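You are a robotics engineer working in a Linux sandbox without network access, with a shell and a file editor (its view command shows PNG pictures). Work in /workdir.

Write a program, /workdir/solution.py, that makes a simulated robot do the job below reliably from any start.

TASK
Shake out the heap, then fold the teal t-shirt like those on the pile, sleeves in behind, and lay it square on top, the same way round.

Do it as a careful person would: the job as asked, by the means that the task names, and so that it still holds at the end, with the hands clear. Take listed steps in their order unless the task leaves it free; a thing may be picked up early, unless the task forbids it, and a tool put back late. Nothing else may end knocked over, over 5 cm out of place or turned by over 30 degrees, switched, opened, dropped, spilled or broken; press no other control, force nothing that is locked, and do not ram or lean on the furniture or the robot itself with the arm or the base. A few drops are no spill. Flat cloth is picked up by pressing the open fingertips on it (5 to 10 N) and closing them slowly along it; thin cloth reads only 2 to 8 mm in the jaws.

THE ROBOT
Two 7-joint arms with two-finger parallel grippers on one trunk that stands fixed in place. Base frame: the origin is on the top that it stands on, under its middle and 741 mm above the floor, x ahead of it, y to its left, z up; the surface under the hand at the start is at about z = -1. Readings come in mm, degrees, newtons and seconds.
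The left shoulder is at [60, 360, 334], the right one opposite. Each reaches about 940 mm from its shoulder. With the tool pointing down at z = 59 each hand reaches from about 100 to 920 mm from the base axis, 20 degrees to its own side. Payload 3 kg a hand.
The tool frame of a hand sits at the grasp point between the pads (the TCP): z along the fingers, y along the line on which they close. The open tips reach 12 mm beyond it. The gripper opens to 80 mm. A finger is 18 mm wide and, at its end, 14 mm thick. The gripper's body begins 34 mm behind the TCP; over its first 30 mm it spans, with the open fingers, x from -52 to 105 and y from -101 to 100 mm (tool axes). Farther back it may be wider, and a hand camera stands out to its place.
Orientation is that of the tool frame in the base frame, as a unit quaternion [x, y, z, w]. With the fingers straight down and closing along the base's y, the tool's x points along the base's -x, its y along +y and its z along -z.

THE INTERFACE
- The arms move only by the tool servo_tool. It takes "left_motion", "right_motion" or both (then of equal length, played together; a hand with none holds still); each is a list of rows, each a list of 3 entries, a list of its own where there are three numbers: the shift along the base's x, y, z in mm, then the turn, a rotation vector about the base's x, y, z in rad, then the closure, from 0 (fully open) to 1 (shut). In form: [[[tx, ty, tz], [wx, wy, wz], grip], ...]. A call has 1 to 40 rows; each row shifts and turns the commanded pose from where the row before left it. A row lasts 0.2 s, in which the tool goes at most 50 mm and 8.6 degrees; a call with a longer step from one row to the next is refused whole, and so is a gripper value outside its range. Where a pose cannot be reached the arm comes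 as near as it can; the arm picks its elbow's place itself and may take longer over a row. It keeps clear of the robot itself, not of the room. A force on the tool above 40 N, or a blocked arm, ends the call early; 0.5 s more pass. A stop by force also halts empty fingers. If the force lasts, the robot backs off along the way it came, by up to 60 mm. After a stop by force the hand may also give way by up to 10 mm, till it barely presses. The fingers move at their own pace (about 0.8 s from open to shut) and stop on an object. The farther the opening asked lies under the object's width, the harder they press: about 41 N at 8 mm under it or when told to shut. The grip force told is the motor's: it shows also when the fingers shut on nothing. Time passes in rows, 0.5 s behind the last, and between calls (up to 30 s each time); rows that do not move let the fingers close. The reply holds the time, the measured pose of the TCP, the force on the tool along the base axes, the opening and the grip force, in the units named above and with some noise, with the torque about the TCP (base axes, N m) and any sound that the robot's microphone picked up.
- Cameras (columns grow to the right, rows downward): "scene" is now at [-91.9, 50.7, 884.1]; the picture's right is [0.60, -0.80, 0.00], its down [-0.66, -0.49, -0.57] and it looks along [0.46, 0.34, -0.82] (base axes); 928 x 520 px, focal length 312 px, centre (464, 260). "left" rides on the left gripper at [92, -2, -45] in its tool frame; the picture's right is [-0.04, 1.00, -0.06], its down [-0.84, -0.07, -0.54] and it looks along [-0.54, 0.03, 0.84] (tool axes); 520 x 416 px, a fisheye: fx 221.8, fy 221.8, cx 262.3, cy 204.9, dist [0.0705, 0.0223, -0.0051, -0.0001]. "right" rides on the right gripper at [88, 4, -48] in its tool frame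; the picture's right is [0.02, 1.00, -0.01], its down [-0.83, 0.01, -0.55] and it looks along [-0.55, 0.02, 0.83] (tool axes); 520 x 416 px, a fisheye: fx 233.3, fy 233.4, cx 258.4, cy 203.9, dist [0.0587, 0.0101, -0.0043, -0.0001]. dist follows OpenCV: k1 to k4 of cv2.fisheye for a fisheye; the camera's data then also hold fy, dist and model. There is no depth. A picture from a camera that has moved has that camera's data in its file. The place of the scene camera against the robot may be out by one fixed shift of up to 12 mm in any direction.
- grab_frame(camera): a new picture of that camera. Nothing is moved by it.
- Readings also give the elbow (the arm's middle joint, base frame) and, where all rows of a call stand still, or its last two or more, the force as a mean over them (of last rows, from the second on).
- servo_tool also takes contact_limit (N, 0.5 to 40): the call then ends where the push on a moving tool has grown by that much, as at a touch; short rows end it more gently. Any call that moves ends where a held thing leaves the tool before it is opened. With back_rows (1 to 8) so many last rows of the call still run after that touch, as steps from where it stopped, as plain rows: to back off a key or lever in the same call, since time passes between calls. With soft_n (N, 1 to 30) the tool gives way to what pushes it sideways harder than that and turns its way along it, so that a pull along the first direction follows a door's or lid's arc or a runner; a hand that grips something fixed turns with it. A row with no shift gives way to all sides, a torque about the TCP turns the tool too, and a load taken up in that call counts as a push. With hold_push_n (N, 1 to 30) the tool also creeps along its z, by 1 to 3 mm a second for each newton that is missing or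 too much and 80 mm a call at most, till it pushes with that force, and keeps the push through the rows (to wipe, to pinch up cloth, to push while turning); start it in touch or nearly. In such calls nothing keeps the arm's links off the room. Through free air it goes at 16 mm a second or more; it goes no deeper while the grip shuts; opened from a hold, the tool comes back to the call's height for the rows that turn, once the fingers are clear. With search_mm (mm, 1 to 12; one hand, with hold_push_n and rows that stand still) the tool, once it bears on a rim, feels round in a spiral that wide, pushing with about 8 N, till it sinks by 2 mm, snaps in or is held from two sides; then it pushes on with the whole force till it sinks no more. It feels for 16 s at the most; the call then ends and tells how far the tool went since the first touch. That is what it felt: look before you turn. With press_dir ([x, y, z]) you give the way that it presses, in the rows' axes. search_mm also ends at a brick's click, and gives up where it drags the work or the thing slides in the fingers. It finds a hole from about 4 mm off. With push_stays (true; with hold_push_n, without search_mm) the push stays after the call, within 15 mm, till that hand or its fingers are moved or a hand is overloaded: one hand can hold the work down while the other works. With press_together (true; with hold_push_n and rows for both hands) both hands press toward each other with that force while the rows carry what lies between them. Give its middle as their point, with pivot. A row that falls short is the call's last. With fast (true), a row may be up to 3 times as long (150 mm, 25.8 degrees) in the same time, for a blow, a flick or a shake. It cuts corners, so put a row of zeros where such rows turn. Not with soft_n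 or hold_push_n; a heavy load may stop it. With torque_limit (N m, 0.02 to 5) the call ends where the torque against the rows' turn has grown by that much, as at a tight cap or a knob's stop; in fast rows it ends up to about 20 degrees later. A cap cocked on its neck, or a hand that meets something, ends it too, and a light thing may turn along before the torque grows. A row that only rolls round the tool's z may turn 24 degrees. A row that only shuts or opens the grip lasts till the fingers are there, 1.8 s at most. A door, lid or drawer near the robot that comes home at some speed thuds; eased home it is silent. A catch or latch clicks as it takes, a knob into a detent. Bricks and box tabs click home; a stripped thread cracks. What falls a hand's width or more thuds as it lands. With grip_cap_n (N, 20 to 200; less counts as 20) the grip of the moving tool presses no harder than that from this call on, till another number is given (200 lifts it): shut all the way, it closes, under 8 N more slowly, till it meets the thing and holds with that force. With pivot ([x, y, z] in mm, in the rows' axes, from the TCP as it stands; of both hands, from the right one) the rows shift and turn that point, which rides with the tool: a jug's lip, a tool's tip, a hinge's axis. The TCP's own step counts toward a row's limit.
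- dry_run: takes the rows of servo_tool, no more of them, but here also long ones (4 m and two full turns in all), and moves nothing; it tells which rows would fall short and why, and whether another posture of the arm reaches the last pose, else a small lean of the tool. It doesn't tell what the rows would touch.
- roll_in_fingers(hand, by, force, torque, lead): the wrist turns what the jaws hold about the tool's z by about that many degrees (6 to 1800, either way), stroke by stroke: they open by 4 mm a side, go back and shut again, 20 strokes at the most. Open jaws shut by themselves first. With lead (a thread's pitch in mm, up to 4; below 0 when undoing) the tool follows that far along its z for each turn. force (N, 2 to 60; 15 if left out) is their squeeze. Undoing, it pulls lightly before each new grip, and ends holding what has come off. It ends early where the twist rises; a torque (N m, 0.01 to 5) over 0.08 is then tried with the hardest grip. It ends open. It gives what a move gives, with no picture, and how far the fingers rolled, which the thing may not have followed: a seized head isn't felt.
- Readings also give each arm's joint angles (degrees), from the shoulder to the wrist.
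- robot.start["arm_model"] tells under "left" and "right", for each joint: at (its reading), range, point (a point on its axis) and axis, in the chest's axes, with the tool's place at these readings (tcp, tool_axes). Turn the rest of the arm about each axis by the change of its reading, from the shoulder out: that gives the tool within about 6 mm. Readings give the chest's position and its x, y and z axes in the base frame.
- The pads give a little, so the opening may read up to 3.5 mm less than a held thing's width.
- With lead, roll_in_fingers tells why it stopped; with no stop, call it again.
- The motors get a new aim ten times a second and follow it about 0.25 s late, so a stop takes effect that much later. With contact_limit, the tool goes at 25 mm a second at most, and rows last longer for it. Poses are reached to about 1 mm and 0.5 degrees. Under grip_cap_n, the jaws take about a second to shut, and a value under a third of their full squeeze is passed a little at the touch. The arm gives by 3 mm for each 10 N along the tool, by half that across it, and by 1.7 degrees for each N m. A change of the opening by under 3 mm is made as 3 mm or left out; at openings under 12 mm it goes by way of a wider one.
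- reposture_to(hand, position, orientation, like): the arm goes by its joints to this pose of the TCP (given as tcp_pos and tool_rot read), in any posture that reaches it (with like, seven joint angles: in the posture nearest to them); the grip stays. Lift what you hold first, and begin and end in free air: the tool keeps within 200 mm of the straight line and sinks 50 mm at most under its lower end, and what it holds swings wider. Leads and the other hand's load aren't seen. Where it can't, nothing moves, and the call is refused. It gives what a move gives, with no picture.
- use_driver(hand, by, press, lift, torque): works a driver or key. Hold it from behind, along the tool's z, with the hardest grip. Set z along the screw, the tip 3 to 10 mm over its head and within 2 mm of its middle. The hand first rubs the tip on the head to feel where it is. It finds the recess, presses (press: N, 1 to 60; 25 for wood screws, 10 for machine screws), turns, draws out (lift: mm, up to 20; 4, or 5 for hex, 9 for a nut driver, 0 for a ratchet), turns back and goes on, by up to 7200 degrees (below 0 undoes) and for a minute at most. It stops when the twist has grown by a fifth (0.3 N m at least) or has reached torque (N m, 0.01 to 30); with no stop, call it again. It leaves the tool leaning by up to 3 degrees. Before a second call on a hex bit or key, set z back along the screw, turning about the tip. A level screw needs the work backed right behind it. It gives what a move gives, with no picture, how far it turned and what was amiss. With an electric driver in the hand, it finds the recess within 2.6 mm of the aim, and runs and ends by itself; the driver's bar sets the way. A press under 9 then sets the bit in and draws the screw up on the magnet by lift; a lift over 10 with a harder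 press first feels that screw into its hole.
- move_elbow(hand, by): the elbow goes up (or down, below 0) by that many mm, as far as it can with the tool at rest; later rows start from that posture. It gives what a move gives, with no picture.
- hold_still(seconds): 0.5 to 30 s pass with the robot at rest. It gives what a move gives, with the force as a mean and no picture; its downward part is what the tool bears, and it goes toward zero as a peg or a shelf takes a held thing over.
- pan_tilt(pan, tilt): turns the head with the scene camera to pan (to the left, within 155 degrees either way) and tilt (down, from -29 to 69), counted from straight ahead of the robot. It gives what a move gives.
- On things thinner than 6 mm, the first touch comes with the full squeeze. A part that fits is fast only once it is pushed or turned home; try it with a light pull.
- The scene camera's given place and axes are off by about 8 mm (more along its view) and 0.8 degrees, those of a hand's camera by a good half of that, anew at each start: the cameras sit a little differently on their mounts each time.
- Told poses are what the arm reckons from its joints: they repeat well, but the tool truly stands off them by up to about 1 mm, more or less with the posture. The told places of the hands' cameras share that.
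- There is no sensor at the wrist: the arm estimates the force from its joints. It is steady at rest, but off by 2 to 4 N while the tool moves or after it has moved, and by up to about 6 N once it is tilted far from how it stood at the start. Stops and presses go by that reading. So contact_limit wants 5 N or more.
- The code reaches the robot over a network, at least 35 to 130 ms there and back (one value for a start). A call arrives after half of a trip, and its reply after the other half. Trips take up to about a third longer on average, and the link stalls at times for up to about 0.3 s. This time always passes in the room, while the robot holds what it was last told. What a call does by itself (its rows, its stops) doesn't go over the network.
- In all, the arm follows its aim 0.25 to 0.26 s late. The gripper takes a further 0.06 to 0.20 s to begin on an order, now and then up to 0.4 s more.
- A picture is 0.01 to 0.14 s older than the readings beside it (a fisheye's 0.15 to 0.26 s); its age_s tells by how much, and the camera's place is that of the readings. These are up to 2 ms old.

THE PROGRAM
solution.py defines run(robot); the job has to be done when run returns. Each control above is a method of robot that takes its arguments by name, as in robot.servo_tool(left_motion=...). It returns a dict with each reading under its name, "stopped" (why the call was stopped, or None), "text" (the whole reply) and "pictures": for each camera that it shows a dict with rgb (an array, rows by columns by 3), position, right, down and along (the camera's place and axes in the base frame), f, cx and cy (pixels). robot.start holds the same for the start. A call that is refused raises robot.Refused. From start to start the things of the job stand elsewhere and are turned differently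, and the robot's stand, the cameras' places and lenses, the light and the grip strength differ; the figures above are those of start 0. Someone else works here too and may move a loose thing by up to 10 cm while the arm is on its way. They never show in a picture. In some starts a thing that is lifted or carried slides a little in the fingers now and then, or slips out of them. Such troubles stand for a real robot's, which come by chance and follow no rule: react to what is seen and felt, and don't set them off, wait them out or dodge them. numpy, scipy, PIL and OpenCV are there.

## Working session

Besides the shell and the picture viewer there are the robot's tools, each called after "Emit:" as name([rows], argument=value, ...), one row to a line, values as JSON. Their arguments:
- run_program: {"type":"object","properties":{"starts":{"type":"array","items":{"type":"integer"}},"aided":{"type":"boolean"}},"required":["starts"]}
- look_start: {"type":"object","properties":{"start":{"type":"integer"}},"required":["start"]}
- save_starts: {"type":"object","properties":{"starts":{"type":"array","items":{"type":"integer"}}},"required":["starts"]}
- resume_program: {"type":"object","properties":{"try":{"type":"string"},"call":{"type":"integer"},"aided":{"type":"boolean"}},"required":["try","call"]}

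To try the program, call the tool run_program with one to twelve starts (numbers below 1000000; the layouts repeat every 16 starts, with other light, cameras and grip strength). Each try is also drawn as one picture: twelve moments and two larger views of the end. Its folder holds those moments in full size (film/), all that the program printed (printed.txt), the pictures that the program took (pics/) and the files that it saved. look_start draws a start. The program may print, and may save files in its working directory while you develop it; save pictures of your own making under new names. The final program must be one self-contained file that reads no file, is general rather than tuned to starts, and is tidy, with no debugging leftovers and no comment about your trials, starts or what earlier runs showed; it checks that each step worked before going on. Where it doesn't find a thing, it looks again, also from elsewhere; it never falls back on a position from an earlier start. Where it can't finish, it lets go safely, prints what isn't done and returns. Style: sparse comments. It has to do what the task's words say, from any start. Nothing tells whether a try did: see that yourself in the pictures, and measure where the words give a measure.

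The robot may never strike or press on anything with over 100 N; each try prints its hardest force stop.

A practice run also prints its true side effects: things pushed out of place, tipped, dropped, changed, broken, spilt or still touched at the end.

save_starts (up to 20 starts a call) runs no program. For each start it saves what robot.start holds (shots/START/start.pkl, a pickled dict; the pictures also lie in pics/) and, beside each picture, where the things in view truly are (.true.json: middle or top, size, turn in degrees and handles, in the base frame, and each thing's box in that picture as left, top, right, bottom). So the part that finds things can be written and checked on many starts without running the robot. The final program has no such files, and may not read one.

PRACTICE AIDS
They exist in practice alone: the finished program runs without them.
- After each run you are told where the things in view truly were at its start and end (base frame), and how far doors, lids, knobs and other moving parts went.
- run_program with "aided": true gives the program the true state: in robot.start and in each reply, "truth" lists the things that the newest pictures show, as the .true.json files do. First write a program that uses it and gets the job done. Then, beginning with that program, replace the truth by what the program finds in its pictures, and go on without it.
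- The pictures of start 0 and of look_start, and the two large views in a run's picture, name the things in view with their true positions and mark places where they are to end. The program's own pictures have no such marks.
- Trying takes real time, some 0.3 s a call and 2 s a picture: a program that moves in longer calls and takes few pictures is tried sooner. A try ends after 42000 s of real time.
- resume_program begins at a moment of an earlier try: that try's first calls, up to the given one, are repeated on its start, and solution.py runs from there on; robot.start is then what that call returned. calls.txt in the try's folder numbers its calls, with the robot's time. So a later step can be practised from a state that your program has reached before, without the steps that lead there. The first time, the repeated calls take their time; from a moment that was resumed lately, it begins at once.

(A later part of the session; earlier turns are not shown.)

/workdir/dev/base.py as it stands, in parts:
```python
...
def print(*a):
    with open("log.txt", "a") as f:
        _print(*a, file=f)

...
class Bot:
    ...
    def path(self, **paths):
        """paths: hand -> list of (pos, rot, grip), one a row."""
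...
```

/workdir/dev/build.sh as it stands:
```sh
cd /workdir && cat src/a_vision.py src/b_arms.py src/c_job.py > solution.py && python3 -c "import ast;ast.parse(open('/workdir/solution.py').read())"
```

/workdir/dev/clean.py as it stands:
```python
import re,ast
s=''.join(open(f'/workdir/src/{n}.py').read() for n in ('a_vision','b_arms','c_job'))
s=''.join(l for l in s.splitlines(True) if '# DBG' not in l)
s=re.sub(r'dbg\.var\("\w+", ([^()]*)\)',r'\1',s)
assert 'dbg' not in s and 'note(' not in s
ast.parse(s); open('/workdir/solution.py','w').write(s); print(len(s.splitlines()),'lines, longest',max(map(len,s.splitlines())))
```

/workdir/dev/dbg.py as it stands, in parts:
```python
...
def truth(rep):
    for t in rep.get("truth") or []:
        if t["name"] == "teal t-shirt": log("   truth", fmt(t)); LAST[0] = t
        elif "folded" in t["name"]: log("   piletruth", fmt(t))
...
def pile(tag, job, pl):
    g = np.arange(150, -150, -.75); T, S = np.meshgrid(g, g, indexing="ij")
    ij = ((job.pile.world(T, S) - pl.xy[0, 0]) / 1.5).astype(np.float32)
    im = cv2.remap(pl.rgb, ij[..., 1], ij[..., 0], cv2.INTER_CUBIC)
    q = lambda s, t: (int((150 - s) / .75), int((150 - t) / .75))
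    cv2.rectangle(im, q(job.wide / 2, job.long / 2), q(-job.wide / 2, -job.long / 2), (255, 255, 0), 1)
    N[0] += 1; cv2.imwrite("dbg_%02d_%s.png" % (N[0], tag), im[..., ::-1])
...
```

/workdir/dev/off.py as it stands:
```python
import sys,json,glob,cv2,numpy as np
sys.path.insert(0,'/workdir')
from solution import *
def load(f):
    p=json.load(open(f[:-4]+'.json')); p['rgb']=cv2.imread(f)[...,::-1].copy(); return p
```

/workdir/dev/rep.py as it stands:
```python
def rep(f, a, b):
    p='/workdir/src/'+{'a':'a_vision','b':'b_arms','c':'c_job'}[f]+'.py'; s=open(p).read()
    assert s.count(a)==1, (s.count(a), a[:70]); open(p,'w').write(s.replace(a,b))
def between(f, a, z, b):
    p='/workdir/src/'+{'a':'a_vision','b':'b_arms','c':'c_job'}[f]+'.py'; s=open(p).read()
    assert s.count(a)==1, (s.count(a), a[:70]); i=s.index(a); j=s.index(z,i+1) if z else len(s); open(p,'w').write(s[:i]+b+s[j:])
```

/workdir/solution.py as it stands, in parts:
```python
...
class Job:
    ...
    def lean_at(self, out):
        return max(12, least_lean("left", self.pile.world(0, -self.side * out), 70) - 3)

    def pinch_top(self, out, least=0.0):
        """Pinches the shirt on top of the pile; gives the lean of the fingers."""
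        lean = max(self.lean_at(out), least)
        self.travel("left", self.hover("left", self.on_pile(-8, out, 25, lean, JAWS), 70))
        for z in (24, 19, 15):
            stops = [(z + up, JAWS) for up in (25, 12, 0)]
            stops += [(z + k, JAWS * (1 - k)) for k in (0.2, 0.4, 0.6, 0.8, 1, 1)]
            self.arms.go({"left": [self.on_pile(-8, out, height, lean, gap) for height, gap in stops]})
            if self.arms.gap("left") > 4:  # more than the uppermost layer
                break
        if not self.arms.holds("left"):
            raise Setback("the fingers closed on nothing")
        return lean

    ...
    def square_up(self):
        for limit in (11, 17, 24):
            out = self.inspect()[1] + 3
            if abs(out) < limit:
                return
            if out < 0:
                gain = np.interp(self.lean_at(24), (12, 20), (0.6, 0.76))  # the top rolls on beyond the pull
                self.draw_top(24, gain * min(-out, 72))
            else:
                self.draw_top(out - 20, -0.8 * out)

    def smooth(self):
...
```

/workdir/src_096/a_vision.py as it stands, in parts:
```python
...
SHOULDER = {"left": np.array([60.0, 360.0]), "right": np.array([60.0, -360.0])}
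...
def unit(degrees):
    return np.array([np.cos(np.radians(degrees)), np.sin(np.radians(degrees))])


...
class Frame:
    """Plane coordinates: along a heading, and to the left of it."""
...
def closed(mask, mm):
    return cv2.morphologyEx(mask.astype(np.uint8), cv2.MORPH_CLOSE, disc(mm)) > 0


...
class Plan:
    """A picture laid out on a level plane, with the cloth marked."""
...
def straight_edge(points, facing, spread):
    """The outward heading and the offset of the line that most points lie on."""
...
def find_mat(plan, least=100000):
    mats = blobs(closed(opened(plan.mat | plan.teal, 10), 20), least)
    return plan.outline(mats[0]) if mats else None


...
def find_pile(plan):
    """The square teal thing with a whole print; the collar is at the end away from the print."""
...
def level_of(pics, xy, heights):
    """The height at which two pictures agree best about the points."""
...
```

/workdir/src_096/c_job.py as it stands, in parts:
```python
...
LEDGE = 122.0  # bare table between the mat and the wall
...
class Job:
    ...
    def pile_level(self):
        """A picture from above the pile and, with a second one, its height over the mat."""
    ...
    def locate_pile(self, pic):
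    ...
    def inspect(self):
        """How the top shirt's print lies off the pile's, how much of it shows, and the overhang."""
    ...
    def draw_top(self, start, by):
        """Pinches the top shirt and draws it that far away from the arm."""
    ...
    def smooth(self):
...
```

```bash
cd /workdir && cat dev/seq.py; ls runs/096_start1011/pics | grep png | tr '\n' ' '; python3 dev/ev.py 096_start1011,096_start1007,096_start1003,096_start1000 6 all
```

```text
# seq.py RUNDIR from to cols width [all]: plan views of the right hand's pictures
import sys,os,re; sys.path.insert(0,'/workdir/dev')
from off import *
ims=[]; w=int(sys.argv[5])
for d in sys.argv[1].split(','):
  for f in sorted(glob.glob(f'/workdir/runs/{d}/pics/*_right.png')):
    n=int(os.path.basename(f).split('_')[0]); p=load(f)
    if not int(sys.argv[2])<=n<=int(sys.argv[3]) or (p['position'][2]<350 and len(sys.argv)<7): continue
    pl=Plan(p,8,(400,60),320)
    im=cv2.resize(pl.rgb[::-1,::-1,::-1],(w,w),interpolation=cv2.INTER_AREA)
    im=np.clip(im*np.clip(170/np.percentile(im[...,1],90),1,2.5),0,255).astype('u1')
    cv2.putText(im,d[-3:]+':%d'%n,(3,w-6),0,.45,(255,255,255),1); ims.append(im)
c=int(sys.argv[4])
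while len(ims)%c: ims.append(ims[0]*0)
cv2.imwrite('/tmp/a.png',np.vstack([np.hstack(ims[i:i+c]) for i in range(0,len(ims),c)]))
000_left.png 000_right.png 000_scene.png 006_right.png 015_left.png 019_left.png 022_left.png 029_right.png 034_left.png 039_right.png 063_right.png 079_left.png 082_right.png 091_right.png 105_left.png 109_left.png 115_right.png 128_right.png 143_left.png 146_left.png 155_left.png 159_left.png 1000 pile 209x180 thick -1 print [0. 0.] shown 0.99 extent [-99. -84.] [103.  85.]
1000 pile 209x180 thick 38 print [  4. -64.] shown 0.87 extent [-120. -124.] [117.  85.]
1000 pile 209x180 thick 39 print [  3. -27.] shown 0.95 extent [-117.  -99.] [127.  87.]
1000 pile 209x180 thick 35 print [ 3. -6.] shown 0.95 extent [-115.  -88.] [122. 106.]
1000 pile 209x180 thick 21 print [ 2. -7.] shown 0.96 extent [-113.  -88.] [115. 104.]
1003 pile 212x183 thick 2 print [0. 0.] shown 0.99 extent [-99. -85.] [105.  87.]
1003 pile 212x183 thick 46 print [  2. -45.] shown 0.87 extent [-130. -123.] [106.  87.]
1003 pile 212x183 thick 31 print [ -3. -20.] shown 0.98 extent [-130. -119.] [106.  87.]
1003 pile 212x183 thick 22 print [ -2. -18.] shown 0.98 extent [-123. -117.] [105.  86.]
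1007 pile 211x182 thick 0 print [0. 0.] shown 0.99 extent [-99. -85.] [104.  87.]
1007 pile 211x182 thick 45 print [ 18. -13.] shown 0.73 extent [-123. -103.] [104.  87.]
1007 pile 211x182 thick 31 print [ 15. -14.] shown 0.76 extent [-117.  -97.] [104.  86.]
1007 pile 211x182 thick 24 print [11. -7.] shown 0.88 extent [-114.  -93.] [105.  84.]
1011 pile 210x183 thick -2 print [0. 0.] shown 0.99 extent [-98. -85.] [102.  87.]
1011 pile 210x183 thick 34 print [ 4. -9.] shown 0.72 extent [-139. -105.] [103.  87.]
1011 pile 210x183 thick 21 print [ 0. -3.] shown 0.89 extent [-130. -102.] [103.  85.]
```

View /tmp/a.png

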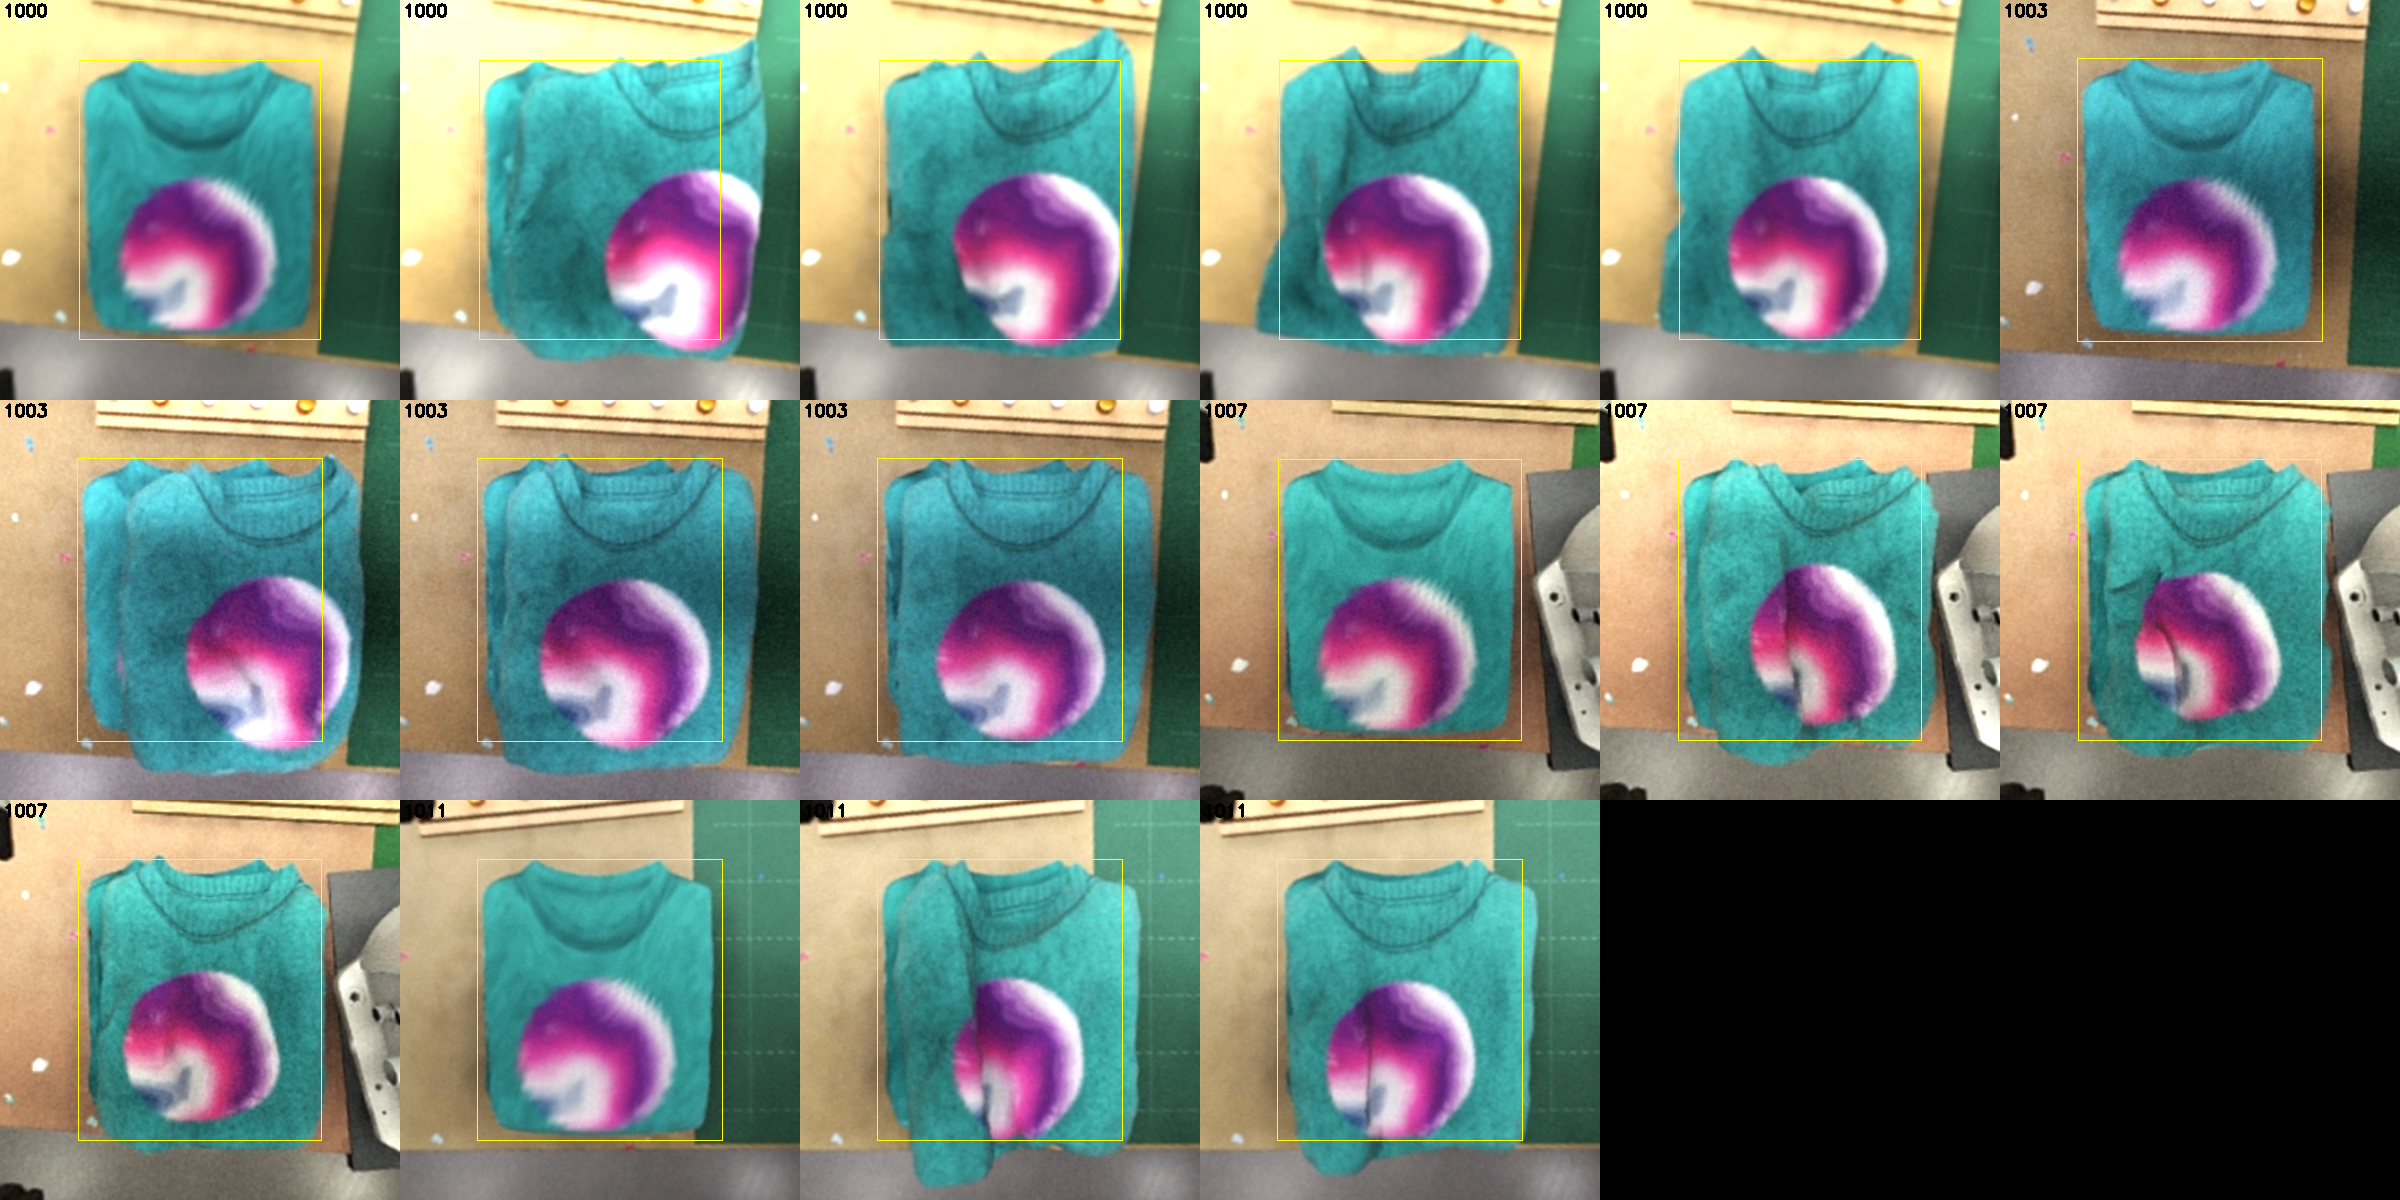

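```bash
cd /workdir && cat dev/off.py | head -20; cat > dev/tail_pl.py <<'E'


def run(robot):
    import glob, json, os, pickle
    def load(f):
        p = json.load(open(f[:-4] + ".json")); p["rgb"] = cv2.imread(f)[..., ::-1].copy(); return p
    d = glob.glob("/workdir/runs/096_start%d" % dbg.START)[0]
    j = Job(robot); cache = "/workdir/dev/cache_%d.json" % dbg.START
    j.table, a, o = json.load(open(cache)); j.wall = Frame((o + LEDGE) * unit(a), a)
    P = [load(f) for f in sorted(glob.glob(d + "/pics/*_left.png"))[1:4]]
    j.pile = find_pile(Plan(P[0], j.table + 25, SHOULDER["left"] + 270 * unit(90), 400))[0]
    j.over_pile = lambda shift=0: P[1] if shift else P[2]
    pic, j.pile_top = j.pile_level(); j.locate_pile(pic); del j.over_pile
    dbg.FRAME[:] = j.pile.origin, j.pile.angle
    if robot.start.get("offline"): return print(j.pile_top, j.pile.origin, j.long, j.wide)
    dbg.truth(robot.start)
    j.draw_top(dbg.var("a", 45), dbg.var("b", 15)); j.inspect(); j.smooth()
E
python3 - <<'E'
import sys; sys.path.insert(0,'/workdir/dev')
from off import *
import json
for s in (1011,1007):
    d=f'/workdir/runs/096_start{s}/pics/'
    fs=sorted(glob.glob(d+'*_left.png'))[1:4]; P=[load(f) for f in fs]
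    R=load(sorted(glob.glob(d+'*_right.png'))[1])
    print(json.load(open(fs[0][:-4]+'.json')).keys())
    fr=find_pile(Plan(P[0],22,SHOULDER['left']+270*unit(90),400))[0]
    pl=Plan(P[2],0,fr.origin,330); mat=pl.xy[ndimage.binary_erosion(closed(pl.mat,15),iterations=4)]
    print(s,len(mat),level_of(P[1:],mat,np.arange(-20,20.)))
    rim=find_mat(Plan(R,0,(400,100),560),0)
    print(straight_edge(rim[(rim[:,0]>380)&(np.abs(rim[:,1]-80)<330)],0,25))
    # the look pose after the table was felt tells its height
    R2=load(sorted(glob.glob(d+'*_right.png'))[2]); print(R['position'],R2['position'])
E
```

```text
import sys,json,glob,cv2,numpy as np
sys.path.insert(0,'/workdir')
from solution import *
def load(f):
    p=json.load(open(f[:-4]+'.json')); p['rgb']=cv2.imread(f)[...,::-1].copy(); return p
dict_keys(['position', 'right', 'down', 'along', 'f', 'cx', 'cy', 'fy', 'dist', 'model', 'age_s'])
1011 32887 -3.0
(np.float64(-3.8429653075759234), np.float64(615.6518227529849))
[355.4, 44.4, 429.2] [354.6, 43.8, 423.8]
dict_keys(['position', 'right', 'down', 'along', 'f', 'cx', 'cy', 'fy', 'dist', 'model', 'age_s'])
1007 7132 -5.0
(np.float64(-9.493486910317415), np.float64(505.1334915526294))
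[350.0, 49.9, 436.4] [348.9, 49.9, 433.0]
```

```bash
cd /workdir && echo '[-5.0,-3.8,618]' > dev/cache_1011.json && echo '[-3.2,-9.5,507]' > dev/cache_1007.json && bash dev/build.sh && cat dev/tail_pl.py >> solution.py && mkdir -p /tmp/start1011 && cd /tmp/start1011 && python3 - <<'E'
import sys; sys.path.insert(0,'/workdir')
import solution
class R: start={'offline':1,'left_finger_gap':80,'right_finger_gap':80}
solution.run(R)
E
```

```text
35.0 [118.94831866 650.85665584] 210.2760735052641 183.21576981002556
```

Emit:
resume_program(try="096_start1011", call=117, aided=true)

```text
start 1011: the program ran to its end; ended at 286 s after 23 calls; force stops 0; side effects: none; picture: runs/100_start1011/film.png
truly, at the start (base frame, mm): teal t-shirt middle [516.0, 381.0, 27.0], its own corners (two of the hem, then the upper outer ends) [[438.0, 365.0, -3.0], [509.0, 383.0, -3.0], [579.0, 290.0, -4.0], [451.0, 449.0, -4.0]], the middle of its top edge [602.0, 370.0, 0.0], 21% lying open; hour marker middle [306.0, 581.0, 11.0], turned 92.0 degrees; hour marker middle [348.0, 582.0, 11.0], turned 92.0 degrees; quarter marker middle [305.0, 621.0, 11.0], turned 92.0 degrees; quarter marker middle [347.0, 622.0, 11.0], turned 92.0 degrees; hour marker middle [304.0, 661.0, 11.0], turned 92.0 degrees; hour marker middle [346.0, 662.0, 11.0], turned 92.0 degrees; hour hand middle [392.0, 639.0, 12.0], turned -178.0 degrees; centre cap middle [442.0, 655.0, 14.0], turned 92.0 degrees; hour marker middle [303.0, 701.0, 11.0], turned 92.0 degrees; hour marker middle [345.0, 702.0, 11.0], turned 92.0 degrees; clock parts board middle [421.0, 684.0, 4.0], turned -88.0 degrees; folded teal t-shirt middle [128.0, 649.0, 25.0]; quarter marker middle [301.0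, 741.0, 11.0], turned 92.0 degrees; quarter marker middle [343.0, 742.0, 11.0], turned 92.0 degrees; dial nut middle [440.0, 715.0, 13.0], turned 92.0 degrees
truly, at the end (base frame, mm): teal t-shirt middle [103.0, 662.0, 36.0], its own corners (two of the hem, then the upper outer ends) [[198.0, 720.0, 38.0], [185.0, 603.0, 30.0], [137.0, 688.0, 28.0], [112.0, 611.0, 31.0]], the middle of its top edge [214.0, 666.0, 35.0], 27% lying open; folded teal t-shirt middle [127.0, 649.0, 19.0]; hour marker middle [303.0, 701.0, 11.0], turned 92.0 degrees; quarter marker middle [301.0, 741.0, 11.0], turned 92.0 degrees; hour marker middle [304.0, 661.0, 11.0], turned 92.0 degrees; quarter marker middle [305.0, 621.0, 11.0], turned 92.0 degrees; hour marker middle [345.0, 702.0, 11.0], turned 92.0 degrees; quarter marker middle [343.0, 742.0, 11.0], turned 92.0 degrees; hour marker middle [306.0, 581.0, 11.0], turned 92.0 degrees; hour marker middle [346.0, 662.0, 11.0], turned 92.0 degrees; quarter marker middle [347.0, 622.0, 11.0], turned 92.0 degrees; hour marker middle [348.0, 582.0, 11.0], turned 92.0 degrees; yellow towel middle [449.0, -322.0, 20.0], its own corners [[353.0, -278.0, 17.0], [408.0, -383.0, -4.0], [548.0, -312.0, -4.0], [392.0, -252.0, -4.0]], 19% lying open; minute hand middle [389.0, 752.0, 12.0], turned -178.0 degrees; hour hand middle [392.0, 639.0, 12.0], turned -178.0 degrees; clock parts board middle [421.0, 684.0, 4.0], turned -88.0 degrees
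```

```bash
cd /workdir; ls runs | tail -4; grep -E "^(print|DRAW|   truth|  .pinch_top|pile )" runs/100_start1011/log.txt | cut -c1-190; cat dev/sq.py; ls runs/100_start1011
```

```text
097_start176
098_start149
099_start148
100_start1011
pile [-41.4, 4.2] [118.9, 650.9] -3.8 210.3 183.2 35.0
   truth corners (-106,54,66)(-100,-90,43)(87,-102,40)(76,71,40) top 92 own (76,37,57)(69,-55,40)(16,38,41)(-3,-45,51) neck (89,-8,37) open 0.24
  .pinch_top<draw_top t=248/1262 l[115, 696, 56] g8.6 f[-1, -1, 1] q[-50, 10, -28, 158, 16, 25, -96] 
   truth corners (-117,90,50)(-95,-88,45)(84,-83,49)(87,93,49) top 69 own (73,71,52)(67,-49,39)(15,37,31)(-3,-40,46) neck (90,20,39) open 0.26
   truth corners (-117,90,50)(-95,-88,45)(84,-83,49)(87,93,49) top 69 own (73,71,52)(67,-49,39)(15,37,31)(-3,-40,46) neck (90,20,39) open 0.26
print -7.5 22.0 shown 97.6 over 31.4 top 29.0
   truth corners (-120,94,31)(-96,-88,34)(83,-82,43)(87,98,41) top 55 own (74,74,38)(69,-43,30)(15,38,28)(-4,-40,31) neck (93,21,35) open 0.27
   truth corners (-120,94,31)(-96,-88,34)(83,-82,43)(87,98,41) top 55 own (74,74,38)(69,-43,30)(15,38,28)(-4,-40,31) neck (93,21,35) open 0.27
print -9.1 23.4 shown 98.5 over 25.7 top 17.0
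import cv2,numpy as np,glob,sys,re
ims=[]; w=int(sys.argv[3]); c=int(sys.argv[2])
for r in sys.argv[1].split(','):
    fs=sorted(glob.glob(f'/workdir/runs/{r}/dbg_*_shirt.png')+glob.glob(f'/workdir/runs/{r}/dbg_*_halved.png'),key=lambda f:int(re.search(r'dbg_(\d+)',f)[1]))
    for f in fs[int(sys.argv[4]):]:
        im=cv2.resize(cv2.imread(f),(w,w),interpolation=cv2.INTER_AREA); im=np.clip(im*np.clip(170/np.percentile(im[...,1],90),1,2.5),0,255).astype('u1')
        cv2.putText(im,r[-3:]+':'+re.search(r'dbg_(\d+)',f)[1],(3,12),0,.42,(255,255,255)); ims.append(im)
while len(ims)%c: ims.append(ims[0]*0)
cv2.imwrite('/tmp/a.png',np.vstack([np.hstack(ims[i:i+c]) for i in range(0,len(ims),c)]))
calls.txt
dbg_01_pile.png
dbg_02_top.png
dbg_03_top.png
film
film.png
log.txt
pics
printed.txt
solution.py
```

```bash
cd /workdir && python3 - <<'E'
import sys; sys.path.insert(0,'dev')
from rep import *
rep('c','for z in (24, 19, 15):','for z in (24, 19, 15, 12):')
rep('c','''        for limit in (11, 17, 24):
            out = self.inspect()[1] + 3
            if abs(out) < limit:
                return
            if out < 0:
                gain = np.interp(self.lean_at(24), (12, 20), (0.6, 0.76))  # the top rolls on beyond the pull
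                self.draw_top(24, gain * min(-out, 72))
            else:
                self.draw_top(out - 20, -0.8 * out)
''','''        gain = np.interp(self.lean_at(24), (12, 20), (0.6, 0.76))  # at first the top rolls on beyond the pull
        for pulls, (near, far) in enumerate(((11, 14), (12, 22), (20, 24))):
            _, out, shown, _ = self.inspect()
            out += 3
            if pulls == 0 and shown < 0.8 and -20 < out < far:  # a pleat hides part of the print
                self.draw_top(45, 6)
            elif out < -near:
                self.draw_top(24, min(-out, 45) if pulls else gain * min(-out, 72))
            elif out > far:
                self.draw_top(out - 20, -0.8 * out)
            else:
                return
''')
E
python3 dev/clean.py && python3 dev/lint.py; diff solution.py runs/096_start1000/solution.py; grep -nE "dbg|DBG|note\(|open\(|/workdir" solution.py
```

```text
1107 lines, longest 119
unused globals set()
1027c1027
<         for z in (24, 19, 15, 12):
---
>         for z in (24, 19, 15):
1064,1074c1064,1066
<         gain = np.interp(self.lean_at(24), (12, 20), (0.6, 0.76))  # at first the top rolls on beyond the pull
<         for pulls, (near, far) in enumerate(((11, 14), (12, 22), (20, 24))):
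<             _, out, shown, _ = self.inspect()
<             out += 3
<             if pulls == 0 and shown < 0.8 and -20 < out < far:  # a pleat hides part of the print
<                 self.draw_top(45, 6)
<             elif out < -near:
<                 self.draw_top(24, min(-out, 45) if pulls else gain * min(-out, 72))
<             elif out > far:
<                 self.draw_top(out - 20, -0.8 * out)
<             else:
---
>         for limit in (11, 17, 24):
>             out = self.inspect()[1] + 3
>             if abs(out) < limit:
1075a1068,1072
>             if out < 0:
>                 gain = np.interp(self.lean_at(24), (12, 20), (0.6, 0.76))  # the top rolls on beyond the pull
>                 self.draw_top(24, gain * min(-out, 72))
>             else:
>                 self.draw_top(out - 20, -0.8 * out)
```

```bash
cd /workdir; ls runs | tail -2; python3 dev/lint.py; grep -cE "dbg|DBG|note\(|/workdir" solution.py; grep -n "a pleat" solution.py; cp -r src src_101
```

```text
099_start148
100_start1011
unused globals set()
0
1068:            if pulls == 0 and shown < 0.8 and -20 < out < far:  # a pleat hides part of the print
```

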